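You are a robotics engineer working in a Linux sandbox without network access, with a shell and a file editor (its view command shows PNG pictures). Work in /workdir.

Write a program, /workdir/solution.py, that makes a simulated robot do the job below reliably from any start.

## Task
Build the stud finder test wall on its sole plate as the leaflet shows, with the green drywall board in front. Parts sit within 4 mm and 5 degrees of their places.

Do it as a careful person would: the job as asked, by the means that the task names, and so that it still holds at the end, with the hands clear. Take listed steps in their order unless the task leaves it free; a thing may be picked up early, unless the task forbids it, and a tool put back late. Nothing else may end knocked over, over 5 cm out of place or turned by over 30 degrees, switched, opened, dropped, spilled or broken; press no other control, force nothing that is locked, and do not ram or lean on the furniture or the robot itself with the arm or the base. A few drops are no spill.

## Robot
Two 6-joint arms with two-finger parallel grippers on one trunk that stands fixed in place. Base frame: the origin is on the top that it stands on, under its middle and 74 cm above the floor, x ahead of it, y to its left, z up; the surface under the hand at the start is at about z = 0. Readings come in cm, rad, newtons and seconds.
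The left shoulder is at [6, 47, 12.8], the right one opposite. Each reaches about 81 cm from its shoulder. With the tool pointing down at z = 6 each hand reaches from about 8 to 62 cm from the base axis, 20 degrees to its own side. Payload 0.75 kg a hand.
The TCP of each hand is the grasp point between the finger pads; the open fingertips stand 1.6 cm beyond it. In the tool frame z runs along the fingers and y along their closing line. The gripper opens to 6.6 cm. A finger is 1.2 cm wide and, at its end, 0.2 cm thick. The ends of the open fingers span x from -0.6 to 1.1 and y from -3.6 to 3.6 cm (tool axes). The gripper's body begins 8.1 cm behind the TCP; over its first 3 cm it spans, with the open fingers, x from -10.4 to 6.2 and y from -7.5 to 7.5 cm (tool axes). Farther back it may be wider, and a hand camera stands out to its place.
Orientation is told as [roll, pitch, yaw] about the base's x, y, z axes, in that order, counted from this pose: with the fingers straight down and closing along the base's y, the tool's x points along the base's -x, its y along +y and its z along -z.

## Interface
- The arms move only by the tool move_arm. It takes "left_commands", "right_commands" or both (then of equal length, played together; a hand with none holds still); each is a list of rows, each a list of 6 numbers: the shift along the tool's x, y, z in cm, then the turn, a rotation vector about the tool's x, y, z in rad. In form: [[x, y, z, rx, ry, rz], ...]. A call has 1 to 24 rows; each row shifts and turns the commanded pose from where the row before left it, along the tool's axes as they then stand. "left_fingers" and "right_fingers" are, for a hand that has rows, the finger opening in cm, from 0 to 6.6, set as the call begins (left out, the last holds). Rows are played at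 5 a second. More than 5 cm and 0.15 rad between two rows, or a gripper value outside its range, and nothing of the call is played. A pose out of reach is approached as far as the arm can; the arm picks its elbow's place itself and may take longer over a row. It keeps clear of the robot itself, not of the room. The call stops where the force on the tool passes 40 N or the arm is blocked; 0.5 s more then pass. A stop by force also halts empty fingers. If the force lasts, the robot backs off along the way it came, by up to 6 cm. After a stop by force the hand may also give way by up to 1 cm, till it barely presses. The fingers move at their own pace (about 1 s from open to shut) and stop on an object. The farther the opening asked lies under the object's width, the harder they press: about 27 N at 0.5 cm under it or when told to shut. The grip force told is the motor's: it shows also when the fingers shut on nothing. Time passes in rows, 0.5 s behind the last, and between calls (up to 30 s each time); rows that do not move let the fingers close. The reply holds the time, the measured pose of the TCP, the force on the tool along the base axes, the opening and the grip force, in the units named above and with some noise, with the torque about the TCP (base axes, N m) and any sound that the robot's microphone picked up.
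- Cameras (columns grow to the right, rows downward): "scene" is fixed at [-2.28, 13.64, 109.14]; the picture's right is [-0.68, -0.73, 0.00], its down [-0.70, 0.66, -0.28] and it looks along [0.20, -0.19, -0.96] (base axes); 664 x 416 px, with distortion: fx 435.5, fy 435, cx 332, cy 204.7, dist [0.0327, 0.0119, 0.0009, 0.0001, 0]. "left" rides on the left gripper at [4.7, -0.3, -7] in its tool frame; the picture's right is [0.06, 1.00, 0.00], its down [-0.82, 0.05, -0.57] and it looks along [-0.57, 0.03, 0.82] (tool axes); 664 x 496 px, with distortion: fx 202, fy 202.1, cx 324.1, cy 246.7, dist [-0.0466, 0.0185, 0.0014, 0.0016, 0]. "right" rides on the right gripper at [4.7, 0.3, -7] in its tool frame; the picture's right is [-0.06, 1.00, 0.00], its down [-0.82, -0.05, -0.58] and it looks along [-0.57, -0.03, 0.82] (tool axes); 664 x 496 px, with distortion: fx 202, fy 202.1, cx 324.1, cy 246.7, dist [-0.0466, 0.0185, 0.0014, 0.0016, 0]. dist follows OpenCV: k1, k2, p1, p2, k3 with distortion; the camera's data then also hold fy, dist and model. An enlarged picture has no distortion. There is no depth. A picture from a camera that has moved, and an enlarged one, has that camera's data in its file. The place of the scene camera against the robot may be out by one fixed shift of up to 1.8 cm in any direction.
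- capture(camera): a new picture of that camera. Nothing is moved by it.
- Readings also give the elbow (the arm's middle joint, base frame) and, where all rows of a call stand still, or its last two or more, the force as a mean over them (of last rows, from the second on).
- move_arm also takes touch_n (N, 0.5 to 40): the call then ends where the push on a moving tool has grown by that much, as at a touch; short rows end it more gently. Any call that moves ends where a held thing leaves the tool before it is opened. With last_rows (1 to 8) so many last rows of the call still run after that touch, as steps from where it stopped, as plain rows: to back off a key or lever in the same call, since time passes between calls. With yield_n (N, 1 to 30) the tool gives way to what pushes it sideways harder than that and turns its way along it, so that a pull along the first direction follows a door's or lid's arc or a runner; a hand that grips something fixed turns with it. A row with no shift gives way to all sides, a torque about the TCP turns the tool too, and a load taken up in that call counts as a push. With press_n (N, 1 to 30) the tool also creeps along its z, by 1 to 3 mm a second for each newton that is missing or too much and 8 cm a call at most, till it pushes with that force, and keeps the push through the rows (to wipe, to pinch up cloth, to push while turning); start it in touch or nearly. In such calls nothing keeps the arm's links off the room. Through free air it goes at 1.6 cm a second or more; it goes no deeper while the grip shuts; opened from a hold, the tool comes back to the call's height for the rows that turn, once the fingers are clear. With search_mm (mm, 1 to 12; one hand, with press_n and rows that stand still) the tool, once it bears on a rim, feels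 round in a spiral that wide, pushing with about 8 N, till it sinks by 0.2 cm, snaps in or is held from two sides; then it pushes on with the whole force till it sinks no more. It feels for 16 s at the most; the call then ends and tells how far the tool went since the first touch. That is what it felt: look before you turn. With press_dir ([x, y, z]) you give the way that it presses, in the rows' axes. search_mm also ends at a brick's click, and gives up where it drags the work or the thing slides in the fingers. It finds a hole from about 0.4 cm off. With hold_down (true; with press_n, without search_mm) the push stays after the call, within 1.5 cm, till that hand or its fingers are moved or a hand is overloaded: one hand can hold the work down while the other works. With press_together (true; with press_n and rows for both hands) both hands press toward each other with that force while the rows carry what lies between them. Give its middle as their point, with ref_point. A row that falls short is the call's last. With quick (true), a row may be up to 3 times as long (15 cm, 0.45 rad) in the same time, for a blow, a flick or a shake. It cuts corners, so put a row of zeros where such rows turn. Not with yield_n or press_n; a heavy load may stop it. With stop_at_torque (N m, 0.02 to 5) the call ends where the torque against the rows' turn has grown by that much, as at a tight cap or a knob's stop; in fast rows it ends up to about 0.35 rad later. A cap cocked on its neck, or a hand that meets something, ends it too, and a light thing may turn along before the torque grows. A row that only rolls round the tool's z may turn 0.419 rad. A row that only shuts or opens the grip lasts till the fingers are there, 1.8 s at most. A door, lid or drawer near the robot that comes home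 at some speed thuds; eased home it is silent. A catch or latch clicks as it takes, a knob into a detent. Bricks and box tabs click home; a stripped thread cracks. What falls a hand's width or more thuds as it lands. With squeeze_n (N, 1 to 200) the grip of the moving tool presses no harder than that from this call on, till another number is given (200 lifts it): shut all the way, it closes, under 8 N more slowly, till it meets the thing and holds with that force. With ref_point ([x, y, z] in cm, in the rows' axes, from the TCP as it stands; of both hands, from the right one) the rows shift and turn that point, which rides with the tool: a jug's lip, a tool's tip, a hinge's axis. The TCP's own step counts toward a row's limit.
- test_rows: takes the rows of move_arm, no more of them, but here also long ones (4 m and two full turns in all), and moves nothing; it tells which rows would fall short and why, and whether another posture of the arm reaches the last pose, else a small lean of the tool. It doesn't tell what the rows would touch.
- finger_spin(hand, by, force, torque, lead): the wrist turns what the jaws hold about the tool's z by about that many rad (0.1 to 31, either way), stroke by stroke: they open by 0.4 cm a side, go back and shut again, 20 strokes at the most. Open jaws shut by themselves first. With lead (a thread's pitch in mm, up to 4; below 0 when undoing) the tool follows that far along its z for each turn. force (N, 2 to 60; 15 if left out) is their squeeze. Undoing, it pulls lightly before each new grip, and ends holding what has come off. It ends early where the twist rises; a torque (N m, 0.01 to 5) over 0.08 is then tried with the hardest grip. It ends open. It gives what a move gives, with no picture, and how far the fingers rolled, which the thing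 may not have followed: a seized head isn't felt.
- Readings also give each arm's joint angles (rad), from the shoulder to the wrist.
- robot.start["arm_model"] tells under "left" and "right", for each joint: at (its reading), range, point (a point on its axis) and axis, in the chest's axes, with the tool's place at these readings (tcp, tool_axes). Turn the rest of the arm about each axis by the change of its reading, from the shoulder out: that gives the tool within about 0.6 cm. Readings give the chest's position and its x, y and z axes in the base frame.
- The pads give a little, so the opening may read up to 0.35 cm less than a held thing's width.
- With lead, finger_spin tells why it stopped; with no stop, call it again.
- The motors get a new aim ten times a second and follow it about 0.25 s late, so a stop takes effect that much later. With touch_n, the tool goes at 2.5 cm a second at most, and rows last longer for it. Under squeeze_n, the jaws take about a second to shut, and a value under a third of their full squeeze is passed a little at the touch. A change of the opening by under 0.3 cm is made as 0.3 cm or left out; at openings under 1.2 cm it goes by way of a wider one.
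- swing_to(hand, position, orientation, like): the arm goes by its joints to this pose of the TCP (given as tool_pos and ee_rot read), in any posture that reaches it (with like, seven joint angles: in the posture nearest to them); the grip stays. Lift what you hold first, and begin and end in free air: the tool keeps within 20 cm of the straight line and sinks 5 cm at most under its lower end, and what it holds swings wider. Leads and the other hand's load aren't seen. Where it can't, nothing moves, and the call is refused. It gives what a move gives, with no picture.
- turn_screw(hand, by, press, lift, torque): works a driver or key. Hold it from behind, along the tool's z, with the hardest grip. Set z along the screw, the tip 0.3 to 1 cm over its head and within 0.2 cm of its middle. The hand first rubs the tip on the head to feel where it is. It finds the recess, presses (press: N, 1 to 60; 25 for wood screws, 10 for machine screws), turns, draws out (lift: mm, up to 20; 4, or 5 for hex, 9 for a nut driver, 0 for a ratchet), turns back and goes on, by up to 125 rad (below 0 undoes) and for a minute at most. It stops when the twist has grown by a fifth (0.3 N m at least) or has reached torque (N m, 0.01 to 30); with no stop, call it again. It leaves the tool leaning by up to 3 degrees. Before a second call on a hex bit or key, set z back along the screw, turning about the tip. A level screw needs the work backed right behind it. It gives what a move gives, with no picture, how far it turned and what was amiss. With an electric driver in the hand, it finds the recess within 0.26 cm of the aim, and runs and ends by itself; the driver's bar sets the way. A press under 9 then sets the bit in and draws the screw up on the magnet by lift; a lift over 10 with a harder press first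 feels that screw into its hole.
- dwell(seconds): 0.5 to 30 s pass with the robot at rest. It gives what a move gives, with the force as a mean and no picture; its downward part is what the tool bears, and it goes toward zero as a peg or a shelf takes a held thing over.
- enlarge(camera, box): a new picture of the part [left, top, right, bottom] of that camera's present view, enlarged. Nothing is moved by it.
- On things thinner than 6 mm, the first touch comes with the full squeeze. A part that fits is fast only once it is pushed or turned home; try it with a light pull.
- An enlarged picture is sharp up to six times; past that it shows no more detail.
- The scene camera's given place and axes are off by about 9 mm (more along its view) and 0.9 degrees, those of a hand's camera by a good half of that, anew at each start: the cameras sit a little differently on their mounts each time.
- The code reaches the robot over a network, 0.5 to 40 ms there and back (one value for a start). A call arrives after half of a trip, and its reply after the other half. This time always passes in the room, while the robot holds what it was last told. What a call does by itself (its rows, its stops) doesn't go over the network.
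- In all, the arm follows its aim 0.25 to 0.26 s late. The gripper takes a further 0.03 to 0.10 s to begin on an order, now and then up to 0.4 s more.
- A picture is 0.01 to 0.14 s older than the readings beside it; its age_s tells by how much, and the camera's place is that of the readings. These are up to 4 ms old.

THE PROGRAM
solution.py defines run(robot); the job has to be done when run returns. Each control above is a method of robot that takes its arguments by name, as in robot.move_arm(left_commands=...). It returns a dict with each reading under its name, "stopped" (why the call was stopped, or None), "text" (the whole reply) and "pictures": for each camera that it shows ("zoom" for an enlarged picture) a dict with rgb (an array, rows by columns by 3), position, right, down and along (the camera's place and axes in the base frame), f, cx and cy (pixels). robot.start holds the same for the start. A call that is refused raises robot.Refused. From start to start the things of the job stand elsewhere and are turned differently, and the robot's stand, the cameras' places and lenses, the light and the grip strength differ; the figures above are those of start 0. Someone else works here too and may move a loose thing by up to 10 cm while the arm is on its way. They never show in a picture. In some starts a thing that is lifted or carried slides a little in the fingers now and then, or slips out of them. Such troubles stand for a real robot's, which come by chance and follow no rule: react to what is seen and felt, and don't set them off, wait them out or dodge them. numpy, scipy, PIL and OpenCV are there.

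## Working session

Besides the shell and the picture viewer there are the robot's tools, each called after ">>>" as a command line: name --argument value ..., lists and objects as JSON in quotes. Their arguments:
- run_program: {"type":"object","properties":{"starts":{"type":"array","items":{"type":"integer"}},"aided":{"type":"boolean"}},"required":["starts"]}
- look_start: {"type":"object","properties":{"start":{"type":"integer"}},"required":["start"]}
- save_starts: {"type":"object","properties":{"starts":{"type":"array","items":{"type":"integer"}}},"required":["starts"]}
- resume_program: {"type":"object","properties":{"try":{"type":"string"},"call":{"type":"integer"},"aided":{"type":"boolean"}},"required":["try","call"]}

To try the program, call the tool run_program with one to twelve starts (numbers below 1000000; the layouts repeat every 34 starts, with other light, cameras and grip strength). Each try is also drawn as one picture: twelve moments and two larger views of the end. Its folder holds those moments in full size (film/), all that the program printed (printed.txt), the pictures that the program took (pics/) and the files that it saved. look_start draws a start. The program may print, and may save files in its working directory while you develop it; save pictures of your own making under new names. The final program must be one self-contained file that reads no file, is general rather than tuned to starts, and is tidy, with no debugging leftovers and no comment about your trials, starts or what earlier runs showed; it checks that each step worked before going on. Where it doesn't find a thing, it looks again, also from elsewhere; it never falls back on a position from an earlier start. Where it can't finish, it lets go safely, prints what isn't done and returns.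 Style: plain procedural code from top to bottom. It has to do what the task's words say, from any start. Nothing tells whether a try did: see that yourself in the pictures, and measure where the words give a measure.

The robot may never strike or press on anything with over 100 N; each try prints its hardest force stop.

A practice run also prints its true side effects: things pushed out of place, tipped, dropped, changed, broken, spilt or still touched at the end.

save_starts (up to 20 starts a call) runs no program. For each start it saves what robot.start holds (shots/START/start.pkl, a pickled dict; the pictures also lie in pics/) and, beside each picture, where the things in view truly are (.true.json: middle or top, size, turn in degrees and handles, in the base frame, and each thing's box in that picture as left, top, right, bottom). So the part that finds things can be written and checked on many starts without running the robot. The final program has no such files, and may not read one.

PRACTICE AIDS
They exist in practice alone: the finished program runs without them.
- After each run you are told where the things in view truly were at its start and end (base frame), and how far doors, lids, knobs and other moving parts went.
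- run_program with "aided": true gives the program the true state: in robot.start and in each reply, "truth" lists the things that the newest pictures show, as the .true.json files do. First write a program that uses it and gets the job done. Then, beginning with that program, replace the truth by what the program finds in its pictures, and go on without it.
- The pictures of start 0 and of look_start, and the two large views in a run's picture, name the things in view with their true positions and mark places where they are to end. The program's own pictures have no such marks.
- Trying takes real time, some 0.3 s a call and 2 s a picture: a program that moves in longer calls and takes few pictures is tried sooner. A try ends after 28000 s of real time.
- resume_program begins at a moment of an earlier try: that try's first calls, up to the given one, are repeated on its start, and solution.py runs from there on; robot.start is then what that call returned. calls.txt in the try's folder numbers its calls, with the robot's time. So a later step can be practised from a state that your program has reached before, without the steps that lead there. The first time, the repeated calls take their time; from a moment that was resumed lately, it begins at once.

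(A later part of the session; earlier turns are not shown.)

```bash
cd /workdir && cat src/60_seeing.py
```

```text
# ---------------------------------------------------------------- finding things

def camera_pose(picture):
    left, _, right = np.linalg.svd(np.stack([picture[k] for k in ("right", "down", "along")], 1))
    return pose(left @ right, picture["position"])


def calibrate_mount(world, hand):
    """Find where the hand's camera sits against the fingers, which it always has in view."""
    arm = world["arms"][hand]
    rest(world, hand, 8)
    picture = ask(world, "capture", camera=hand)["pictures"][hand]
    arm["told mount"] = inverse(links(hand, arm["q"])[2]) @ camera_pose(picture)
    view = new_view(picture, hand, np.eye(4), 1e-10 * np.eye(6), arm["told mount"])
    shape = fingers_shape(arm["opening"])
    poses = grid([np.eye(4)], ticks(1.4, 0.2), ticks(1.4, 0.2), ticks(1.8, 0.2))
    fingers = dict(shape=shape, hand=hand, grip=poses[scores([view], shape, poses, 3).argmax()])
    fit([view], {"fingers": fingers}, {"fingers": [0.5] * 3 + [0.4 * DEG] * 3}, (8, 5, 3, 2))
    arm.update(mount=inverse(fingers["grip"]) @ arm["told mount"], picture=picture)


def blank_view(arm):
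    """A view that only tells what the hand's camera would have in sight."""
    view = new_view(arm["picture"], arm["hand"], tool_of(arm), None, arm["mount"])
    mask_fingers(view, arm["opening"])
    return view


def view_from(arm, picture):
    """The view of a picture just taken, whose camera's place is also the arm's newest reading."""
    view = new_view(picture, arm["hand"], None, None, arm["mount"])
    view["q"] = solve(arm["hand"], camera_pose(picture) @ inverse(arm["told mount"]))
    take_reading(arm, view["q"])
    mask_fingers(view, arm["opening"])
    expect(arm, view)
    return view


def look(world, hand):
    return view_from(world["arms"][hand], ask(world, "capture", camera=hand)["pictures"][hand])


def look_closely(world, hand, points):
    """An enlarged view of the part of the picture that holds the points."""
    arm = world["arms"][hand]
    whole = blank_view(arm)
    size = np.array(whole["depth"].shape[::-1])
    pixels = pixel_of(whole, points).clip(0, size)
    half = size * np.clip((np.ptp(pixels, axis=0) / size).max() + 0.05, 1 / 4, 1) / 2
    middle = np.clip((pixels.min(0) + pixels.max(0)) / 2, half, size - half)
    box = np.int32(np.r_[middle - half, middle + half]).tolist()
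    return view_from(arm, ask(world, "enlarge", camera=hand, box=box)["pictures"]["zoom"])


def agreement(thing):
    """The share of a thing's edge samples that the last fit matched."""
    return thing["matched"] / (thing["seen"] + 6)


def upright(thing):
    return thing["T"][2, 2] > np.cos(15 * DEG)


def merit(*things):
    return sum(1.5 * thing["matched"] - 0.5 * thing["seen"] for thing in things)


def resting_spread(thing):
    """How far off a rough guess at a loose thing may be, in its own frame."""
    kind = thing["shape"]["kind"]
    up = abs(thing["T"][2, :3]) > 0.7
    spread = np.r_[np.where(up, 0.03, 1.5), np.where(up, 10 * DEG, 1e-4)]
    if upright(thing) and kind in ("pipe", "board"):
        spread[3:5] = 4 * DEG, 4 * DEG if kind == "pipe" else 0.2 * DEG
    return spread


def sole_in(view, xs, ys, yaws):
    """Search one view for the sole plate."""
    shape = sole_shape()
    poses = grid([flat(0, 0, 0, yaw) for yaw in yaws], xs, ys)
    trials = []
    for i in np.argsort(-scores([view], shape, poses, 3, 60))[:4]:
        sole, copy = dict(shape=shape, T=poses[i]), dict(view)
        fit([copy], {"sole": sole}, {"sole": [9, 9, 1e-3, 1e-4, 1e-4, 0.5]}, (8, 5, 3, 2))
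        trials.append(dict(sole, relative=inverse(sole["T"]) @ copy["T"]))
    best = max(trials, key=lambda sole: sole["matched"])
    return best if best["matched"] > 130 and agreement(best) > 0.7 else None


def find_sole(world, views):
    """Settle where the sole plate is, and let it correct the arms and their views."""
    sightings = [None] * len(views)
    for i in list(range(len(views))) * 2:
        found = [sole["T"] for sole in sightings if sole]
        if found and not sightings[i]:
            x, y = found[0][:2, 3]
            sightings[i] = sole_in(views[i], x + ticks(9, 0.8), y + ticks(9, 0.8),
                                   yaw_of(found[0]) + ticks(15 * DEG, 5 * DEG))
        elif not found:
            sightings[i] = sole_in(views[i], np.arange(12, 50, 0.9), ticks(35, 0.9),
                                   ticks(48 * DEG, 6 * DEG) - 90 * DEG)
    means = [np.mean([sole["T"] for sole, view in zip(sightings, views)
                      if sole and view["hand"] == hand] or np.nan, axis=0) for hand in HANDS]
    if any(np.isnan(mean).any() for mean in means):
        return False
    mean = np.mean(means, axis=0)
    sole = world["things"]["sole plate"] = dict(shape=sole_shape(), T=flat(*mean[:3, 3], yaw_of(mean)))
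    now = {hand: arm["q"] for hand, arm in world["arms"].items()}
    for view, sighting in sorted(zip(views, sightings), key=lambda pair: not pair[1]):
        arm = world["arms"][view["hand"]]
        take_reading(arm, view["q"])
        expect(arm, view)
        if sighting:
            view["T"] = sole["T"] @ sighting["relative"]
            fit([view], {"sole plate": sole}, {}, (3, 2))
            learn(arm, view)
            view["prior"], view["cov"] = view["T"], view["fitted"]
    for hand, arm in world["arms"].items():
        take_reading(arm, now[hand])
    return True


def stances(shape, fallen):
    """The ways in which a thing may rest, turned all round, with its middle on the z axis."""
    kind, (middle, half) = shape["kind"], shape["boxes"][0]
    if fallen:
        ways = {"stud": [(spin(1, 90 * DEG), half[0], 180, 10), (spin(0, 90 * DEG), half[1], 180, 10)],
                "pipe": [(spin(1, 90 * DEG), half[0], 90, 6)],
                "board": [(spin(0, 90 * DEG), half[1], 180, 6)]}.get(kind, [])
    else:
        ways = {"stud": [(np.eye(4), half[2], 90, 15)],
                "plate": [(np.eye(4), half[2], 180, 6)],
                "pipe": [(spin(1, tilt * DEG), half[2] + 0.6, 180, step)
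                         for tilt, step in ((0, 360), (4, 60), (8, 36))],
                "board": [(spin(0, tilt * DEG), middle[2] + 0.8, 90, 6) for tilt in (-7, 0, 7)],
                "leaflet": [(np.eye(4), half[2], 48, 4)]}[kind]
    return [flat(0, 0, height, (yaw - 90) * DEG) @ T @ shift(*np.negative(middle))
            for T, height, reach, step in ways for yaw in np.arange(-reach, reach, step)]


def middle_of(thing):
    return apply(thing["T"], thing["shape"]["boxes"][0][0])


def sketch(shape, height, fallen):
    """What shows of a thing however it is turned: its colour, and the sides of a slim one."""
    kind, none = shape["kind"], (0, 0, 0)
    core, edges = [(0, 0, height * share) for share in (0.6, 0.9, 1.2, 1.5, 1.8)], np.zeros((0, 14))
    if kind == "plate":
        core = rectangle(0, 0, 1.8, 2.8, 2.8)
    elif kind == "leaflet":
        core = rectangle(0, 0, 13, 4, 20)
    elif kind != "board" and not fallen:
        radius = shape["boxes"][0][1][1]
        edges = np.vstack([line(core[0], core[-1], none, none, 1.5, 0, r) for r in (-radius, radius)])
    return dict(colour=shape["colour"], edges=edges, skin=np.c_[core, np.zeros_like(core)])


def evidence(views, thing):
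    """How strongly the views bear out a thing that has been fitted to them."""
    each = [scores([view], thing["shape"], thing["T"][None], 1.5)[0] for view in views]
    return (np.maximum(each, -0.1).sum() + max(each)) * (max(each) > 0.13 and agreement(thing) > 0.42)


def search(world, name, views, around, fallen):
    """The likeliest matches for a thing in views: around a place, or anywhere within reach."""
    shape = kit()[name]
    turned = stances(shape, fallen)
    others = [thing for key, thing in world["things"].items() if name not in key]
    views = [behind(view, [thing for thing in others if thing["shape"].get("kind") != "leaflet"])
             for view in views]
    if not turned:
        return []
    xs, ys = np.arange(-12, 66, 0.7), ticks(72, 0.7)
    if shape["kind"] == "leaflet":
        xs, ys = np.arange(30, 70, 1.6), ticks(50, 1.6)
    elif around is not None:
        xs, ys = around[0] + ticks(13, 0.7), around[1] + ticks(13, 0.7)
    height = apply(turned[0], shape["boxes"][0][0])[2]
    spots = grid([np.eye(4)], xs, ys)
    spots = spots[distances(solids(others), spots[:, :3, 3] + (0, 0, height + 0.5)) > 0.3]
    spots = spots[np.argsort(-scores(views, sketch(shape, height, fallen), spots, 4))]
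    poses = (spots[:min(1500, 30000 // len(turned)), None] @ np.array(turned)).reshape(-1, 4, 4)
    score = scores(views, shape, poses, 2.5, 50)
    middles, trials = apply(poses, [shape["boxes"][0][0]])[:, 0], []
    for _ in range(3):
        best = score.argmax()
        score[np.linalg.norm(middles - middles[best], axis=1) < 3] = -np.inf
        pivot = shift(*middles[best])
        turns = [pivot @ spin(2, yaw * DEG) @ inverse(pivot) @ poses[best] for yaw in (-6, -2, 0, 2, 6)]
        near = grid(turns, ticks(0.7, 0.3), ticks(0.7, 0.3))
        thing = dict(shape=shape, T=near[scores(views, shape, near, 1.5).argmax()])
        thing["spread"] = resting_spread(thing)
        fit([dict(view) for view in views], {name: thing}, {name: thing["spread"]}, (4, 3, 2), others)
        trials.append(dict(thing, evidence=evidence(views, thing)))
    return trials


def remember(world, name, thing):
    """Note where a loose thing is, and the block or stand that holds it upright."""
    things, kind = world["things"], thing["shape"]["kind"]
    things[name] = thing
    if kind in ("pipe", "board") and upright(thing) and distance_from_wall(world, thing) > 0:
        length, width = (3.2, 3.2) if kind == "pipe" else (8.3, 2.8)
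        things[name + " holder"] = solid(flat(*thing["T"][:2, 3], 0, yaw_of(thing["T"])),
                                         (-length, length, -width, width, 0, 3))


def distance_from_wall(world, thing):
    """How far a thing's middle is beside the sole plate."""
    sole = world["things"]["sole plate"]
    return (abs(apply(inverse(sole["T"]), middle_of(thing))) - sole["shape"]["boxes"][0][1])[:2].max()


def tour(world, stations):
    """Views of the table from both hands."""
    views = []
    for hand in HANDS:
        for place in stations:
            try:
                travel(world, hand, station(hand, *place), WIDE_OPEN, gap=1.3)
            except Trouble:
                continue
            views.append(look(world, hand))
        park(world, hand)
    return views


def confirm(world, name, views, last):
    """Look for a thing where it was last or, if that was over its place, in the opening below."""
    things, guesses = world["things"], [(last["T"], resting_spread(last))]
    if name != "leaflet" and distance_from_wall(world, last) < 0 and "places" in world:
        seat = min(seats(world, name), key=lambda seat: abs(wrap(yaw_of(seat) - yaw_of(last["T"]))))
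        guesses = [(seat, SNUG_SPREAD), (last["T"], SEAT_SPREAD),
                   (raised(seat, GATES[last["shape"]["kind"]][-1]), SEAT_SPREAD)]
    trials = []
    for T, spread in guesses:
        thing = dict(shape=last["shape"], T=T, spread=spread)
        fit([dict(view) for view in views], {name: thing}, {name: spread}, (4, 3, 2), things.values())
        if evidence(views, thing) > 0.9 or agreement(thing) > 0.8:
            trials.append(thing)
    return max(trials, key=lambda thing: agreement(thing) + 0.06 * (thing["spread"] is SNUG_SPREAD),
               default=None)


def hunt(world, name, views, last):
    """Search for a thing: first around where it was last, and also lying down if it may have fallen."""
    best = dict(evidence=0.6)
    ways = itertools.product((middle_of(last), None), (False, True)) if last else [(None, False)]
    for around, fallen in ways:
        if best["evidence"] < 1.6:
            best = max([best] + search(world, name, views, around, fallen), key=lambda t: t["evidence"])
    return best if "T" in best else None


def take_stock(world):
    """Look over the table, from more places if need be, till every loose thing is found."""
    things, last, views = world["things"], world["last seen"], []
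    for hand in HANDS:
        park(world, hand)
    last.update({name: things.pop(name) for name in kit() if name in things and not things[name].get("seated")})
    for stations in ROUNDS:
        views += tour(world, stations)
        if "sole plate" not in things and not find_sole(world, views):
            continue
        for finder, name in itertools.product((confirm, hunt), kit()):
            if name in things or finder is confirm and name not in last:
                continue
            thing = finder(world, name, views, last.get(name))
            if thing and name != "leaflet":
                fit(views, {name: thing}, {name: thing["spread"]}, (4, 3, 2), things.values())
                for view in views:
                    view["prior"], view["cov"] = view["T"], view["fitted"]
            if thing:
                remember(world, name, thing)
        if all(name in things for name in kit()):
            return
```

```bash
cd /workdir && cat src/70_planning.py
```

```text
# ---------------------------------------------------------------- planning
# A hold is the tool's pose in a part's frame.  A spot is a pose at which the part rests, with the
# heights above it between which the hand has to work.

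def holds(kind):
    """The ways to take a part between the pads, each with a cost; leaning adds to the reach."""
    height, offsets, step = {"stud": (9.8, [0], 90), "pipe": (13.8, [0], 15),
                             "plate": (1.15, ticks(6, 3), 180), "board": (12.2, [-3, 0, 3], 180)}[kind]
    ways = list(itertools.product(offsets, range(0, 360, step), (-12, 0, 10, 20, 28, 36, 44, 52, 62, 72)))
    poses = [flat(offset, 0, height, yaw * DEG) @ spin(1, -lean * DEG) @ DOWN @ shift(*-PAD)
             for offset, yaw, lean in ways]
    return np.array(poses), np.array([abs(offset) / 5 + (lean / 42) ** 2 for offset, _, lean in ways])


def width_in(shape, hold):
    half = shape["boxes"][0][1]
    return 2 * half[int(abs(hold[1, 1]) > 0.7)]


def spread_for(world, name, width):
    """How wide the fingers open to take a part: narrowly if it is in the wall."""
    thing = world["things"][name]
    return min(WIDE_OPEN, width + (2.6 if distance_from_wall(world, thing) > 0 else EASE[thing["shape"]["kind"]]))


def strain(arm, T):
    """A cost for tool poses that grows near the joints' limits; infinite out of reach."""
    q = joints_for(arm, T)
    room = np.minimum(q - LOWEST, HIGHEST - q)
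    room = np.concatenate([room, gap_to_base(arm, q)[..., None] / 8], -1)
    cost = 2 * np.exp(-room / 0.1).sum(-1) + 0.2 * q[..., 3] ** 2 + 0.03 * q[..., 5] ** 2
    return np.where(room.min(-1) > 0.04, cost + np.exp((0.6 - q[..., 2]) / 0.25), np.inf)


def crowding(arm, T, points, boxes):
    """A cost for a tool pose that grows as the hand nears the boxes."""
    q, tips = joints_for(arm, T), points[:, 2] > -2.6
    gaps = clearance(arm, q, points[tips], boxes), clearance(arm, q, points[~tips], boxes)
    if gaps[0] < -0.7 or gaps[1] < -0.3:
        return np.inf
    return max(0, 0.9 - gaps[0]) ** 2 + 0.5 * max(0, 2.0 - gaps[1]) ** 3


def within_reach(world, hand, T):
    """Ask the robot whether it would take the tool to T, and a little nearer to that arm's base."""
    arm = world["arms"][hand]
    goals = joints_for(arm, np.array([T, from_bearings(hand, bearings(hand, T) - (0, 0.8, 0, 0, 0, 0))]))
    q = goals[0 if np.isnan(goals[1]).any() else 1]
    rows = rows_of(hand, np.linspace(arm["aim"], q - droop(q), 9))
    return "last pose" not in ask(world, "test_rows", **{hand + "_commands": rows})["text"]


def seats(world, name):
    """Where a part is to sit in the wall: every pose that will do."""
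    seat = world["things"]["sole plate"]["T"] @ shift(*world["places"][name])
    yaws = {"stud": (0, 180), "pipe": range(0, 360, 15)}.get(kit()[name]["kind"], (0,))
    return [seat @ spin(2, yaw * DEG) for yaw in yaws]


def sits(world, name):
    """Whether a part, as last seen, is in its place with a margin."""
    thing = world["things"][name]
    middle = shift(*thing["shape"]["boxes"][0][0])
    errors = np.array([untwist(inverse(seat @ middle) @ thing["T"] @ middle) for seat in seats(world, name)])
    errors[:, 5] *= thing["shape"]["kind"] != "pipe"
    sizes = np.linalg.norm(errors.reshape(-1, 2, 3), axis=2)
    return bool((sizes < (0.3, 3.5 * DEG)).all(1).any())


def through_hole(world, name, seat):
    """A pipe's seat, tipped to pass through its hole in the top plate as that now lies."""
    hole = apply(inverse(seat) @ world["things"]["top plate"]["T"], (world["places"][name][0], 0, 1.8))
    return seat @ pose(turn(*np.cross((0, 0, 1), unit(hole))))


def relays(world, name):
    """Free places on the table where a part can be set down to be taken anew."""
    shape = world["things"][name]["shape"]
    if shape["kind"] not in ("stud", "plate"):
        return []
    yaws = np.arange(0, 360, 20) if shape["kind"] == "plate" else np.arange(0, 180, 30)
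    poses = grid([flat(0, 0, 0, yaw * DEG) for yaw in yaws], np.arange(12, 46, 3), ticks(40, 4))
    points = apply(poses, surface(shape["boxes"][:1], 4) * (1, 1, 0) + (0, 0, 1.5))
    boxes = solids([thing for key, thing in world["things"].items() if key != name] + room(world)[1:])
    gaps = np.array([distances(boxes, outline).min() for outline in points])
    return list(poses[gaps > (3.5 if shape["kind"] == "stud" else 2.0)])


def choose(world, name):
    """The hand, the hold and the spot for a part's next move: to its seat, or else to a relay."""
    thing = world["things"][name]
    shape, kind = thing["shape"], thing["shape"]["kind"]
    poses, costs = holds(kind)
    ends = seats(world, name)
    spots = np.array([thing["T"]] + ends + relays(world, name))
    low, high = np.zeros(len(spots)), np.full(len(spots), 6.0)
    low[1:1 + len(ends)], high[1:1 + len(ends)] = RELEASE[kind], GATES[kind][0] + 2.5
    ways = list(itertools.product(HANDS, poses))
    reaches = np.array([grid([np.eye(4)], [0], [0], heights) @ spots for heights in (low, high)])
    table = np.array([strain(world["arms"][hand], reaches @ hold).mean(0) for hand, hold in ways])
    table += np.tile(costs, 2)[:, None] / 2
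    for failed_hand, failed in world["failures"].get(name, []):
        apart = np.linalg.norm((poses - failed)[:, :3] * (2, 2, 2, 0.25), axis=(1, 2))
        table[[hand == failed_hand for hand, _ in ways], 0] += 0.7 * np.exp(-apart ** 2 / 2)
    checked, scenes = np.zeros(table.shape, bool), {}
    while True:
        first = table[:, :1] + table
        second = table + table[:, 1:1 + len(ends)].min(1, keepdims=True)
        total = first.min(0) + second.min(0) + 2.0
        total[0], total[1:1 + len(ends)] = np.inf, first.min(0)[1:1 + len(ends)]
        spot = total.argmin()
        if np.isinf(total[spot]):
            raise Trouble(f"no way to bring the {name} to its place")
        way, then = first[:, spot].argmin(), second[:, spot].argmin()
        steps = [(way, 0), (way, spot)]
        if spot > len(ends):
            steps += [(then, spot), (then, 1 + table[then, 1:1 + len(ends)].argmin())]
        if all(checked[step] for step in steps):
            hand, hold = ways[way]
            barred = [j for j in (0, spot) if not all(within_reach(world, hand, T @ hold) for T in reaches[:, j])]
            if not barred:
                return hand, hold, spots[spot], spot <= len(ends)
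            table[way, barred] = np.inf
        for i, j in [step for step in steps if not checked[step]]:
            hand, hold = ways[i]
            width = width_in(shape, hold)
            key = hand, width + 1.0 if 0 < j <= len(ends) else spread_for(world, name, width)
            if key not in scenes:
                scenes[key] = outline_of_hand(world, *key), obstacles(world, hand, [name])
            points, boxes = scenes[key]
            tool = raised(spots[j], low[j]) @ hold
            table[i, j] += crowding(world["arms"][hand], tool, points, boxes)
            if distances(solids([dict(thing, T=inverse(hold))]), points[points[:, 2] < -4.1]).min() < 0.7:
                table[i] = np.inf
            checked[i, j] = True


def foot_of(shape):
    """The corners of a part's underside; for a pipe, which may turn freely, its middle."""
    half = shape["boxes"][0][1]
    return rectangle(0, 0, 0, 2 * half[0], 2 * half[1]) * (shape["kind"] != "pipe")


def corners_of(thing):
    return apply(thing["T"], surface(thing["shape"]["boxes"], 99))


def wall_of(world, name=None):
    """What stands of the wall, and one more thing."""
    return {key: thing for key, thing in world["things"].items()
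            if key in (name, "sole plate") or thing.get("seated")}


def insight(view, thing, wall, blockers):
    """How much a view would tell about a thing's pose against the wall, as an inverse covariance."""
    known = []
    for group in ([thing], wall):
        rows = []
        for member in group:
            others = [other for other in wall + [thing] if other is not member] + blockers
            _, X, along = edges_in_view(view, member, others)
            slope = np.c_[-along[:, 1], along[:, 0]] / X[:, 2:]
            T = inverse(thing["T"]) @ camera_of(view)
            gradient = np.c_[slope, -(slope * X[:, :2]).sum(1) / X[:, 2]] @ T[:3, :3].T
            rows.append(np.c_[gradient, np.cross(apply(T, X), gradient)])
        known.append(np.vstack(rows).T @ np.vstack(rows) * 150 ** 2 + 1e-3 * np.eye(6))
    return known[0] @ np.linalg.solve(known[0] + known[1], known[1])


def vantages(world, hand, name, T):
    """Poses, best first, from which the free hand sees how a part at T stands to the wall."""
    arm, holder = world["arms"][hand], world["arms"][OTHER[hand]]
    thing, wall = dict(world["things"][name], T=T), list(wall_of(world).values())
    wall = [member for member in wall if member is not world["things"][name]]
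    blockers = [other for key, other in world["things"].items() if key not in wall_of(world, name)]
    known, solid_arm = np.diag(1 / np.square([0.3] * 3 + [2 * DEG] * 3)), []
    if thing.get("hand"):
        view = dict(blank_view(holder), T=T @ inverse(thing["grip"]))
        known = known + insight(view, thing, wall, blockers)
        solid_arm = arm_solids(holder, joints_for(holder, view["T"]))
    work = T[:3, 3] + (0, 0, 2)
    toward = np.arctan2(*(SHOULDERS[hand] - work)[1::-1])
    poses = []
    for azimuth, elevation, distance, below in itertools.product(
            toward + ticks(80 * DEG, 16 * DEG), (22, 34, 48), (25, 32, 41), (12, 35, 55)):
        facing = spin(2, azimuth + np.pi) @ spin(1, (elevation - 90) * DEG) @ DOWN
        eye = work - distance * facing[:3, 2]
        poses.append(shift(*eye) @ facing @ spin(1, below * DEG) @ shift(*-arm["mount"][:3, 3]))
    poses = np.array(poses)
    costs = strain(arm, poses) / 2 + np.linalg.norm(poses[:, :3, 3] - tool_of(arm)[:3, 3], axis=1) / 150
    view, points = blank_view(arm), outline_of_hand(world, hand, WIDE_OPEN)
    boxes = obstacles(world, hand, more=solid_arm + [thing])
    levers = np.array([np.c_[np.eye(3), np.cross(np.eye(3), p).T][:2] for p in foot_of(thing["shape"])])
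    for i in np.flatnonzero(costs < 2.5):
        if poses[i, 2, 3] < 9 or clearance(arm, joints_for(arm, poses[i]), points, boxes) < 4.5:
            costs[i] = np.inf
            continue
        cov = np.linalg.inv(known + insight(dict(view, T=poses[i]), thing, wall, blockers + solid_arm))
        costs[i] += np.log(np.trace(levers @ cov @ np.swapaxes(levers, 1, 2), axis1=1, axis2=2).max()) - 9
    return poses[np.argsort(costs)[:np.sum(costs < 0)]]
```

```bash
cd /workdir && cat src/80_job.py
```

```text
# ---------------------------------------------------------------- measuring a part against the wall

def best_guess(views, shape, cov, place):
    """The move, within a covariance, after which the views best show a shape; place gives its poses."""
    random, best = np.random.default_rng(0), np.zeros(6)
    for width, slack in ((1.6, 3.0), (0.4, 1.2)):
        steps = best + random.normal(size=(2000, 6)) * np.linspace(0, width, 2000)[:, None]
        moves = np.array([twist(move) for move in steps @ np.linalg.cholesky(cov).T])
        total = sum(scores([view], shape, place(moves), slack * view["zoom"]) for view in views)
        choice = np.argmax(total - 0.003 * (steps ** 2).sum(1))
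        best = steps[choice]
    return moves[choice]


def align(view, wall, blockers):
    """The view shifted, as far as its hand may be off, to where it best shows the wall."""
    rows, T = [], view["T"]
    for thing in wall:
        edges = edges_in_view(view, thing, [other for other in wall if other is not thing] + blockers)[0]
        directions = edges[:, 3:12].reshape(-1, 3) @ thing["T"][:3, :3].T
        rows.append(np.c_[apply(thing["T"], edges[:, :3]), directions.reshape(-1, 9), edges[:, 12:]])
    shape = dict(edges=np.vstack(rows))
    move = best_guess([view], shape, view["cov"], lambda moves: T @ moves @ inverse(T))
    return dict(view, T=T @ inverse(move))


def refit(views, wall, name, T, spread, blockers):
    """Copies of the views and of the wall, fitted with the named part starting out at T."""
    views, wall = [dict(view) for view in views], {key: dict(thing) for key, thing in wall.items()}
    part = wall[name]
    spreads = {key: WALL_SPREAD for key, thing in wall.items() if thing.get("seated")}
    spreads[name] = spread
    if part.get("hand"):
        part["grip"] = part["grip"] @ inverse(part["T"]) @ T
    part["T"] = T
    fit(views, wall, spreads, (4, 3, 2, 1.5), blockers)
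    return views, wall


def square(thing):
    """Set a held part square to the pads and midway between them, as their grip does."""
    off = untwist(shift(*-PAD) @ thing["grip"] @ thing["hold"] @ shift(*PAD)) * SLIDES
    tool = thing["T"] @ inverse(thing["grip"])
    thing["grip"] = shift(*PAD) @ twist(off) @ shift(*-PAD) @ inverse(thing["hold"])
    thing["T"] = tool @ thing["grip"]


def close_view(world, hand, name, afresh):
    """An enlarged view of a part and of what is around its foot; afresh, of all the sole plate too."""
    part, arms = world["things"][name], world["arms"]
    foot, corners = apply(part["T"], foot_of(part["shape"])), corners_of(part)
    if part.get("hand") == hand:
        pad = apply(tool_of(arms[hand]), [PAD])
        corners = np.vstack([pad, corners[np.linalg.norm(corners - pad, axis=1) > 6]])
    points = [corners] + [foot + step for step in np.vstack([np.eye(3), -np.eye(3)]) * 5]
    points += [corners_of(world["things"]["sole plate"])] * afresh
    return behind(look_closely(world, hand, np.vstack(points)), arm_solids(arms[OTHER[hand]]))


def other_pose(views, part, spread, width):
    """Where else the views suggest a part is: within width times its spread, or slid up or down."""
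    T, shape = part["T"], part["shape"]
    if not width:
        slid = grid([T], [0], [0], sorted(ticks(2.4, 0.08), key=abs))
        return slid[sum(scores([view], shape, slid, 1.2 * view["zoom"], 999) for view in views).argmax()]
    pivot = T @ inverse(part["grip"]) if part.get("hand") else T
    cov = np.diag((width * spread * (SLIDES + 0.1 if part.get("hand") else 1)) ** 2)
    local = inverse(pivot) @ T
    return pivot @ best_guess(views, shape, cov, lambda moves: pivot @ moves @ local) @ local


def watch(world, name, hands=HANDS, afresh=False):
    """Measure, with the cameras of these hands, how a part stands to the wall."""
    wall = wall_of(world, name)
    part, held = wall[name], bool(wall[name].get("hand"))
    blockers = [thing for key, thing in world["things"].items() if key not in wall]
    if held and afresh:
        square(part)
    views = [close_view(world, hand, name, afresh) for hand in hands]
    aligned = [align(view, [wall[key] for key in wall if key != name], blockers + [part]) for view in views]
    trials = [refit(start, wall, name, part["T"], GRIP_SPREAD if held else SNUG_SPREAD, blockers)
              for start in (views, aligned)]
    views, wall = max(trials, key=lambda trial: merit(*trial[1].values()))
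    spread, margin = (GRIP_SPREAD, 4) if held else (SEAT_SPREAD, 20)
    for width in (1, 2.5, None):
        if agreement(wall[name]) > 0.8 and not afresh:
            break
        bare = [behind(view, blockers + [wall[key] for key in wall if key != name]) for view in views]
        trial = refit(views, wall, name, other_pose(bare, wall[name], spread, width), spread, blockers)
        if merit(trial[1][name]) > merit(wall[name]) + margin and merit(*trial[1].values()) > merit(*wall.values()):
            views, wall = trial
    if agreement(wall[name]) < 0.4:
        if afresh:
            raise Trouble(f"the {name} is not where it should be")
        return watch(world, name, hands, afresh=True)
    for key, thing in wall.items():
        world["things"][key].update(thing)
    for view in views:
        learn(world["arms"][view["hand"]], view)


def post(world, hand, name, T):
    """Send the free hand to where it sees the part at T and the wall."""
    for vantage in vantages(world, hand, name, T)[:4]:
        try:
            return travel(world, hand, vantage, WIDE_OPEN)
        except Trouble:
            continue
    raise Trouble(f"no view of the {name}")


# ---------------------------------------------------------------- taking a part and putting it down

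def overhead(arm, T, rise):
    """T raised by as much of the rise as the arm comfortably reaches."""
    poses = grid([T], [0], [0], np.linspace(max(rise, 0), 0, 16))
    costs = strain(arm, poses)
    return poses[np.argmax(costs <= max(0.9, costs.min()))]


def sight(world, hand, name, reach):
    """Measure a resting part that is within reach of where it is expected."""
    arm, things = world["arms"][hand], world["things"]
    view, thing = look(world, hand), dict(things[name])
    others = [other for key, other in things.items() if name not in key]
    near = grid([thing["T"]], ticks(reach, reach / 8), ticks(reach, reach / 8))
    away = np.linalg.norm(near[:, :3, 3] - thing["T"][:3, 3], axis=1) / reach
    thing["T"] = near[np.argmax(scores([behind(view, others)], thing["shape"], near, 2.5) - 0.03 * away)]
    fit([view], {name: thing}, {name: resting_spread(thing) * reach / 4}, (6, 4, 3, 2),
        [other for key, other in things.items() if key != name])
    if thing["matched"] < 15 or agreement(thing) < 0.42:
        raise Trouble(f"the {name} is no longer where it was")
    learn(arm, view)
    remember(world, name, thing)


def pick(world, name, hand, hold):
    """Take a part, looking at it again as the hand comes nearer; at a board first from its side."""
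    arm, things = world["arms"][hand], world["things"]
    width = width_in(things[name]["shape"], hold)
    top = corners_of(things[name])[:, 2].max()
    pad = apply(things[name]["T"] @ hold, PAD)[2]
    board = things[name]["shape"]["kind"] == "board"
    for sides, reach in [((-6, 6), 2.4), ((0,), 0.8)] if board else [((0,), 2.0)]:
        lookouts = [overhead(arm, things[name]["T"] @ shift(0, side, 0) @ hold,
                             max(OVERHEAD + 1.5, top + 5) - pad) for side in sides]
        travel(world, hand, min(lookouts, key=lambda T: strain(arm, T) - T[2, 3]), WIDE_OPEN)
        sight(world, hand, name, reach)
    rest(world, hand, 3, spread_for(world, name, width))
    for height, sideways in ((top + 2.4 - pad, 0.3), (0, 0.15)):
        settle(world, hand, raised(things[name]["T"] @ hold, top + 2.4 - pad), 0.3, 1.0, tries=2, step=2.5)
        settle(world, hand, raised(things[name]["T"] @ hold, height), sideways, 0.2, tries=3)
        sight(world, hand, name, 0.8)
    thing = things[name]
    settle(world, hand, thing["T"] @ hold, 0.1, 0.15)
    rest(world, hand, 7, 0)
    if abs(arm["opening"] - width + 0.1) > 0.45:
        raise Trouble(f"the fingers missed the {name}")
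    if distance_from_wall(world, thing) > 0:
        world["origins"][name] = thing["T"]
    thing.update(hand=hand, hold=hold, grip=inverse(tool_of(arm)) @ thing["T"], width=arm["opening"])
    square(thing)
    lift(world, name)


def lift(world, name):
    """Draw a held part straight up, slowly while it may be in an opening."""
    thing = world["things"][name]
    hand, arm = thing["hand"], world["arms"][thing["hand"]]
    glide(world, hand, overhead(arm, tool_of(arm), 3.5), 0.8)
    glide(world, hand, overhead(arm, tool_of(arm), OVERHEAD - corners_of(thing)[:, 2].min()), 2.0)


def withdraw(world, hand):
    """Raise an open hand straight up, clear of the parts."""
    arm = world["arms"][hand]
    for rise, step in ((3.5, 0.8), (OVERHEAD + 3, 2.0)):
        rise = min(rise, OVERHEAD + 3 - tool_of(arm)[2, 3])
        if rise > 1:
            glide(world, hand, overhead(arm, tool_of(arm), rise), step)


def let_go(world, name):
    """Open the fingers a little and draw them up off the part."""
    thing = world["things"][name]
    hand = thing.pop("hand")
    rest(world, hand, 5, thing["width"] + EASE[thing["shape"]["kind"]])
    withdraw(world, hand)


def carry(world, name, T):
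    """Take a held part over the other things, see if it has shifted in the fingers, and lower it to T."""
    thing = world["things"][name]
    hand, arm = thing["hand"], world["arms"][thing["hand"]]
    travel(world, hand, overhead(arm, T @ inverse(thing["grip"]), OVERHEAD - T[2, 3]))
    with contextlib.suppress(Trouble):
        watch(world, name, [hand], afresh=True)
    glide(world, hand, overhead(arm, T @ inverse(thing["grip"]), OVERHEAD - T[2, 3]), 2.0)
    glide(world, hand, T @ inverse(thing["grip"]), 2.0)


def steer(world, name, T, sideways, height, tries=5, step=1.0):
    """Bring a held part's foot to where T puts it."""
    thing = world["things"][name]
    foot = apply(thing["grip"], foot_of(thing["shape"]))
    settle(world, thing["hand"], T @ inverse(thing["grip"]), sideways, height, foot, tries, step)


def heights_over(thing, T):
    """How far the corners of a part's foot are above where T puts them."""
    foot = foot_of(thing["shape"])
    return (apply(thing["T"], foot) - apply(T, foot))[:, 2]


def height_over(thing, T):
    return heights_over(thing, T).mean()


def set_down(world, name, spot):
    """Rest a held part on the table, or back in its holder."""
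    thing = world["things"][name]
    carry(world, name, raised(spot, 4.5))
    for _ in range(6):
        steer(world, name, raised(spot, 3.0), 0.08, 0.3, 8)
        steer(world, name, raised(spot, 1.5), 9, 0.3, 1, 0.4)
        if height_over(thing, spot) < 1.9:
            break
    steer(world, name, raised(spot, 0.6), 0.15, 0.2)
    steer(world, name, raised(spot, -0.3), 9, 0.1, 2, 0.3)
    hand = thing["hand"]
    let_go(world, name)
    thing["T"] = spot
    park(world, hand)


def put_back(world, name):
    """Return a held part to where it was taken from; failing that, rest it on whatever is below."""
    thing = world["things"][name]
    try:
        lift(world, name)
        set_down(world, name, world["origins"][name])
    except (Trouble, KeyError):
        while thing.get("hand"):
            before = thing["T"]
            with contextlib.suppress(Trouble):
                steer(world, name, raised(before, -1.0), 9, 0.3, 1, 0.4)
            if thing.get("hand") and height_over(thing, before) > -0.3:
                let_go(world, name)


# ---------------------------------------------------------------- setting a part in its seat

def line_up(world, name, T):
    """Hover a held part where a nod of the shoulder will bring it to T; say how far it had to go."""
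    thing = world["things"][name]
    arm, before = world["arms"][thing["hand"]], apply(thing["T"], foot_of(thing["shape"]))
    q = joints_for(arm, T @ inverse(thing["grip"]))
    if np.isnan(q).any():
        raise Trouble(f"the {name} cannot be lined up")
    hover = true_links(arm, nod(arm, q, apply(thing["grip"], foot_of(thing["shape"])), -0.5))[2]
    rest(world, thing["hand"])
    steer(world, name, hover @ thing["grip"], AIM[thing["shape"]["kind"]], 0.22, 14)
    return np.linalg.norm(apply(thing["T"], foot_of(thing["shape"])) - before, axis=1).max()


def dip(world, name, T):
    """Raise or lower a held part to the height of T."""
    thing = world["things"][name]
    arm, foot = world["arms"][thing["hand"]], apply(thing["grip"], foot_of(thing["shape"]))
    follow(world, thing["hand"], nod(arm, arm["q"], foot, height_over(thing, T))[None], 0.6)


def enter(world, name, seat, gate):
    """Line a part up over an opening and dip it in; lift and look again if it lands on the rim."""
    thing = world["things"][name]
    kind, rim = thing["shape"]["kind"], seat @ shift(0, 0, gate)
    post(world, OTHER[thing["hand"]], name, raised(rim, 0.5))
    watch(world, name, afresh=True)
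    steer(world, name, raised(rim, 1.1), 0.2, 0.3)
    for attempt in range(18):
        for _ in range(3):
            watch(world, name)
            if gate > SHOULDER_Z:
                rim = through_hole(world, name, seat) @ shift(0, 0, gate)
            if line_up(world, name, rim) < 0.45:
                break
        dip(world, name, raised(rim, -PRESS[kind] - 0.02 * attempt))
        if -0.35 < height_over(thing, rim) < -0.12:
            dip(world, name, raised(thing["T"], -0.3))
        if height_over(thing, rim) < -0.25:
            watch(world, name)
            if height_over(thing, rim) < -0.3 and heights_over(thing, rim).max() < -0.15:
                return
        for _ in range(4):
            lowest = heights_over(thing, rim).min()
            if lowest < 0.2:
                dip(world, name, raised(thing["T"], 0.55 - lowest))
    raise Trouble(f"the {name} does not go in")


def insert(world, name, seat):
    """Take a held part through its openings and down into its seat."""
    thing = world["things"][name]
    kind = thing["shape"]["kind"]
    carry(world, name, seat @ shift(0, np.sign(world["places"][name][1]) * 2.0, GATES[kind][0] + 2.5))
    for gate in GATES[kind]:
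        if gate != GATES[kind][0]:
            steer(world, name, seat @ shift(0, 0, gate + 1.5), 0.3, 0.3, 3, 0.8)
        enter(world, name, seat, gate)
    height = RELEASE[kind] or -0.15
    if kind == "board":
        tips = apply(seat @ inverse(thing["grip"]), [FINGER["tip"], FINGER["heel"]])
        height = np.clip(WALL_TOP - 0.15 - tips[:, 2].min(), 0.3, 1.5)
    steer(world, name, raised(seat, height), 9, 0.15, 3, 0.4)


def move_part(world, name):
    """Take a part to its seat and see how it sits there, or take it to a relay."""
    hand, hold, spot, last = choose(world, name)
    things = world["things"]
    try:
        pick(world, name, hand, hold)
        if not last:
            return set_down(world, name, spot)
        try:
            insert(world, name, spot)
        except Trouble:
            if not things[name].get("hand"):
                raise
            lift(world, name)
            insert(world, name, spot)
        let_go(world, name)
    except Trouble:
        world["failures"].setdefault(name, []).append((hand, hold))
        if things[name].get("hand"):
            put_back(world, name)
        else:
            rest(world, hand, 5, max(world["arms"][hand]["opening"], width_in(things[name]["shape"], hold) + 0.9))
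            withdraw(world, hand)
        raise
    things[name]["T"] = spot
    watch(world, name, afresh=True)
    if not sits(world, name):
        post(world, hand, name, spot)
        things[name]["T"] = spot
        watch(world, name, afresh=True)
    for each in (hand, OTHER[hand]):
        park(world, each)


# ---------------------------------------------------------------- the job

def fit_part(world, name):
    """Bring one part to its place; after any trouble, look the table over and start again."""
    things, in_doubt, trouble = world["things"], False, f"the {name} does not stay in its place"
    for _ in range(8):
        try:
            if in_doubt or name not in things:
                take_stock(world)
            if name not in things:
                raise Trouble(f"the {name} is nowhere to be seen")
            if not sits(world, name):
                move_part(world, name)
            if sits(world, name):
                things[name]["seated"] = True
                return
            in_doubt = False
        except Trouble as error:
            in_doubt, trouble = True, error
    raise Trouble(trouble)


def places(world):
    """Each part's place on the sole plate, in the leaflet's order; the far pine stud comes first."""
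    things = world["things"]
    pines = sorted(("pine stud 1", "pine stud 2"), key=lambda name: distance_from_wall(world, things[name]))
    far = -np.sign(apply(inverse(things["sole plate"]["T"]), middle_of(things[pines[1]]))[0]) * STUD_X
    return {pines[0]: (far, 0, FLOOR), pines[1]: (-far, 0, FLOOR), "steel stud": (0, 0, FLOOR),
            "top plate": (0, 0, FLOOR + SHOULDER_Z), "copper pipe": (COPPER_X, 0, FLOOR),
            "white pipe": (WHITE_X, 0, FLOOR), "blue conduit": (BLUE_X, 0, FLOOR),
            "plywood board": (0, SLOT_Y, FLOOR), "drywall board": (0, -SLOT_Y, FLOOR)}


def run(robot):
    world = {"robot": robot, "arms": {hand: new_arm(hand) for hand in HANDS},
             "things": {}, "last seen": {}, "origins": {}, "failures": {}}
    things = world["things"]
    note(world, robot.start)
    try:
        for hand, arm in world["arms"].items():
            swing(world, hand, arm["q"] + (0, -0.22, 0.06, 0, 0.06, 0))
            park(world, hand)
            calibrate_mount(world, hand)
        for _ in range(2):
            if not all(name in things for name in kit()):
                take_stock(world)
        if not all(name in things for name in ("sole plate", "pine stud 1", "pine stud 2")):
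            raise Trouble("the sole plate or a pine stud is nowhere to be seen")
        world["places"] = places(world)
        for name in world["places"]:
            fit_part(world, name)
    except Trouble as trouble:
        print("Stopped:", trouble)
    missing = [name for name in kit() if name != "leaflet"
               and not (things.get(name, {}).get("seated") and sits(world, name))]
    print("Not in place: " + ", ".join(missing) if missing else "The wall is built.")
```

```bash
cd /workdir && cat dev/debug.py && cat dev/build.sh && cat dev/sm.py && cat dev/mk1.py && ls dev
```

```text
# ================================================================ development hooks
import pickle, time, traceback, copy, os
np.set_printoptions(precision=2, suppress=True, linewidth=200)
DBG = dict(calls=0, pics=0, log=None, truth={}, moves=[], t0=time.time(), world=None, n=0, base=0)

def say(*a):
    if DBG["log"] is None: DBG["log"] = open("log.txt", "w")
    print("[%d p%d]" % (DBG["calls"] + DBG["base"], DBG["pics"]), *a, file=DBG["log"], flush=True)

class Spy:
    def __init__(s, robot): s.r = robot; s.start = robot.start; s.Refused = robot.Refused
    def __getattr__(s, k):
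        def f(**kw):
            r = getattr(s.r, k)(**kw); DBG["calls"] += 1; DBG["pics"] += len(r.get("pictures") or {})
            if "left_wrist_force" in r: DBG["force"] = {h: np.array(r[h + "_wrist_force"]) for h in HANDS}
            if r.get("stopped"): say("STOPPED", k, r["stopped"])
            t = r.get("text", "")
            if k == "test_rows" and "short" in t: say("TEST", t[:250])
            for line in t.split("\n"):
                if k != "test_rows" and any(x in line.lower() for x in ("sound", "thud", "short", "click", "heard")): say("TEXT", line[:200])
            if r.get("truth"): DBG["truth"] = r["truth"]
            return r
        return f

def snapshot(world, tag, extra=None):
    w = {k: v for k, v in world.items() if k != "robot"}
    w["arms"] = {h: dict(a, picture=dict(a.get("picture", {}), rgb=None)) for h, a in world["arms"].items()}
    for k in ("things", "last seen"): w[k] = {n: (dict(t, shape=None) if n in KITNAMES else t) for n, t in world[k].items()}
    os.makedirs("snap", exist_ok=True)
    pickle.dump((w, DBG["pics"], extra), open("snap/%04d_%s.pkl" % (DBG["calls"] + DBG["base"], tag), "wb"))
KITNAMES = list(kit()) + ["sole plate"]

def rel(world, name):
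    t = world["things"][name]; seat = world["things"]["sole plate"]["T"] @ shift(*world["places"][name])
    E = inverse(seat) @ t["T"]; s = "foot %s lean %s" % (E[:3, 3], E[:2, 2] / DEG)
    if t["shape"]["kind"] != "pipe": s += " yaw %.1f" % ((yaw_of(E) / DEG + 90) % 180 - 90)
    return s

def true_of(world, name):
    t = world["things"][name]; c = apply(t["T"], (0, 0, {"stud": 6.65}.get(t["shape"]["kind"], t["shape"]["boxes"][0][0][2])))
    tr = DBG["truth"]; tr = tr["things"] if isinstance(tr, dict) and "things" in tr else tr
    k = [x for x in tr if x["name"] == name.rstrip(" 12")]
    if not k: return ""
    x = min(k, key=lambda x: np.linalg.norm(c - x["centre"]))
    return "| true %s est-true %s tilt %s" % (np.array(x["centre"]), c - x["centre"], x.get("tilt"))

def hook(fn, before=None, after=None):
    old = globals()[fn]
    def new(*a, **k):
        if before: before(*a, **k)
        try: r = old(*a, **k)
        except Trouble as e:
            say("TROUBLE in", fn, e); raise
        if after: after(r, *a, **k)
        return r
    globals()[fn] = new

def _watch_after(r, world, name, hands=HANDS, afresh=False):
    t = world["things"][name]; so = world["things"]["sole plate"]
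    g = ""
    if t.get("hand") and DBG.get("grip") is not None:
        d = untwist(shift(*-PAD) @ t["grip"] @ inverse(DBG["grip"]) @ shift(*PAD)); g = "dgrip %s %s" % (d[:3], np.round(d[3:] / DEG, 1))
    say(" watch" + ("*" if afresh else " ") + str(len(hands)), rel(world, name), "m %d/%d sole %d/%d" % (t["matched"], t["seen"], so["matched"], so["seen"]), g, true_of(world, name))
def _watch_before(world, name, *a, **k):
    snapshot(world, "watch", ((name,) + a, k)); DBG["grip"] = world["things"][name].get("grip")
def _sight_before(world, hand, name, reach):
    snapshot(world, "sight", (hand, name, reach)); DBG["old"] = world["things"][name]["T"]; DBG["oldtool"] = tool_of(world["arms"][hand])
def _sight_after(r, world, hand, name, reach):
    t = world["things"][name]; d = apply(inverse(tool_of(world["arms"][hand])), middle_of(t)) - apply(inverse(DBG["oldtool"]), middle_of(dict(t, T=DBG["old"])))
    say(" sight moved", d, "m %d/%d" % (t["matched"], t["seen"]), true_of(world, name))
def _steer_before(*a, **k): DBG["c0"] = DBG["calls"]
def _after(tag):
    def f(r, world, name, T, *a, **k):
        t = world["things"][name]; seat = world["things"]["sole plate"]["T"] @ shift(*world["places"][name])
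        say(" %s %.2f (%d)" % (tag, T[2, 3] - seat[2, 3], DBG["calls"] - DBG["c0"]), rel(world, name), "Fz %.0f" % DBG["force"][t["hand"]][2])
    return f
def _play_after(r, world, hand, aims, opening=None, **k):
    a = world["arms"][hand]; DBG["moves"].append((DBG["calls"], hand, np.array(aims), a["q"], a["play"], DBG["force"][hand]))
def _dip_before(*a, **k): DBG["c0"] = DBG["calls"]; DBG["dips"] = DBG.get("dips", 0) + 1
hook("watch", _watch_before, _watch_after)
hook("sight", _sight_before, _sight_after)
hook("steer", _steer_before, _after("steer"))
hook("dip", _dip_before, _after("dip"))
hook("play", None, _play_after)
hook("choose", None, lambda r, world, name: say("CHOOSE", name, r[0], "lean %.0f" % np.degrees(np.arccos(-r[1][2, 2])), "pad", apply(r[1], PAD), "to", r[2][:3, 3], r[3], "t=%.0f" % (time.time() - DBG["t0"])))
hook("pick", None, lambda r, world, name, hand, hold: say("PICK opening %.2f" % world["arms"][hand]["opening"]))
hook("post", None, lambda r, world, hand, name, T: say(" post", hand, "eye-work", apply(inverse(world["things"]["sole plate"]["T"]) @ tool_of(world["arms"][hand]), world["arms"][hand]["mount"][:3, 3]) - world["places"][name]))
hook("enter", lambda *a: DBG.update(dips=0, p0=DBG["pics"]), lambda r, world, name, seat, gate: say("ENTERED", name, gate, "dips", DBG["dips"], "pics", DBG["pics"] - DBG["p0"]))
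hook("put_back", lambda world, name: say("PUT BACK", name))
def _stock_before(world): DBG.update(world=world); snapshot(world, "stock")
hook("take_stock", _stock_before, lambda r, world: say("STOCK", {n: tuple(np.round(middle_of(t), 1).tolist()) + (round(float(t.get("evidence", 0)), 1),) for n, t in world["things"].items() if n in kit() and not t.get("seated")}))
hook("fit_part", lambda world, name: snapshot(world, "part", name), lambda r, world, name: say("SEATED", name, rel(world, name), true_of(world, name)))
_run = run
def run(robot):
    try: _run(Spy(robot))
    except Exception:
        say(traceback.format_exc()); print(traceback.format_exc()[-400:])
    say("END t=%.0f" % (time.time() - DBG["t0"]))
    pickle.dump(DBG["moves"], open("moves.pkl", "wb"))
_route = route
def route(world, hand, goal, opening, gap):
    try: return _route(world, hand, goal, opening, gap)
    except Trouble:
        a = world["arms"][hand]; b, p = obstacles(world, hand), outline_of_hand(world, hand, opening); q = joints_for(a, goal)
        say("ROUTE", hand, bearings(hand, tool_of(a)), bearings(hand, goal), a["q"], q, "gaps", clearance(a, a["q"], p, b), None if np.isnan(q).any() else clearance(a, q, p, b)); snapshot(world, "route", (hand, goal, opening)); raise
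#!/bin/bash
# usage: build.sh [extra files appended]
cd /workdir; python - "$@" <<'X'
import glob,sys,ast
s="\n\n\n".join(open(f).read().strip("\n") for f in sorted(glob.glob("src/*.py"))+sys.argv[1:])+"\n"
ast.parse(s); open("solution.py","w").write(s)
X
python -m pyflakes solution.py 2>/dev/null; true
# compact summary of runs: sm.py 017 [more]
import sys,glob,re
for r in sys.argv[1:]:
  for d in sorted(glob.glob('/workdir/runs/%s*'%r)):
    out=[]; last=None
    try: L=open(d+'/log.txt').read().split('\n')
    except OSError: continue
    for l in L:
        m=re.match(r'\[(\d+) p(\d+)\] (.*)',l)
        if not m: continue
        c,t=m[1],m[3]; s=None
        if t.startswith('CHOOSE'):
            g=re.match(r'CHOOSE (.*) (left|right) lean (\d+) .* (True|False)',t); s='| %s:%s %s%s%s'%(c,g[1].replace('pine stud ','p').split()[0],g[2][0],g[3],'' if g[4]=='True' else ' relay')
        elif t.startswith('ENTERED'): s='d'+re.search(r'dips (\d+)',t)[1]
        elif t.startswith('SEATED'): s='ok'
        elif t.startswith('TROUBLE'):
            msg=t.split(' ',3)[3]
            if msg!=last: s='!%s %s:%s!'%(c,t.split()[2],msg[:60])
            last=msg
        elif t.startswith('STOCK'): s='STOCK%d'%t.count('(')
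        elif t.startswith(('STOPPED','TEXT','PUT BACK','Traceback','END')): s='<%s %s>'%(c,t[:70])
        if s and not t.startswith('TROUBLE'): last=None
        if s: out.append(s)
    print(d.split('/')[-1],' '.join(out)[:int(1500)])
# whole program on the kinematic mock with perfect sight
import lib,os,sys
from lib import *
from mock import Mock
os.makedirs('/tmp/mk',exist_ok=True); os.chdir('/tmp/mk')
def take_stock(world):
    if 'sole plate' in world['things']: raise RuntimeError('restock')
    tt=true_things(S); world['things']['sole plate']=tt.pop('sole plate')
    if 'leaflet' not in tt: tt['leaflet']=dict(shape=leaflet_shape(),T=flat(55,SOLES[S][1]+8,0,-90*DEG))
    for n,t in tt.items(): remember(world,n,t)
def sight(world,hand,name,reach):
    world['things'][name].update(matched=0,seen=0); return True
def watch(world,name,hands=HANDS,afresh=False):
    for n in(name,'sole plate'): world['things'][n].update(matched=0,seen=0)
def calibrate_mount(world,hand):
    arm=world['arms'][hand]; st=world['robot'].start
    arm['picture']=st['pictures'][arm['hand']]; arm['mount']=arm['told mount']=inverse(read_tool(st,arm['hand']))@camera_pose(arm['picture'])
_pick=lib.pick
def pick(world,name,hand,hold):
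    lib.W=width_in(world['things'][name]['shape'],hold)-.08; return _pick(world,name,hand,hold)
class M(Mock):
    def move_arm(s,**k):
        for h in HANDS:
            if k.get(h+'_fingers')==0: k[h+'_fingers']=lib.W
        return Mock.move_arm(s,**k)
for f in(take_stock,sight,watch,calibrate_mount,pick): setattr(lib,f.__name__,f)
exec(compile(open('/workdir/dev/debug.py').read().replace('"log.txt"','"log%d.txt"%os.getpid()'),'debug','exec'),lib.__dict__); lib.snapshot=lambda *a:None
for S in map(int,sys.argv[1:]):
    r=M(S); t=time.time(); lib.run(r); print(S,'calls',r.calls,'rows',r.rows,'%.0fs'%(time.time()-t),flush=True)
a1.py
a2.py
a3.py
a4.py
a5.py
base.py
build.sh
c1.py
col.py
cov1.py
debug.py
ed.py
ef.py
f1.py
kin.py
lay.py
lib.py
mem.py
mk1.py
mock.py
mont.py
mv1.py
pl1.py
pl2.py
plot.py
res.sh
rk.py
rs.py
rw.py
s1.py
se1.py
se2.py
sm.py
soles.pkl
st1.py
st2.py
sv.py
t1.py
t2.py
t3.py
t4.py
t5.py
t6.py
v1.py
va.py
vis0.py
w1.py
w2.py
x_resume.py
x_self.py
x_step.py
x_survey.py
```

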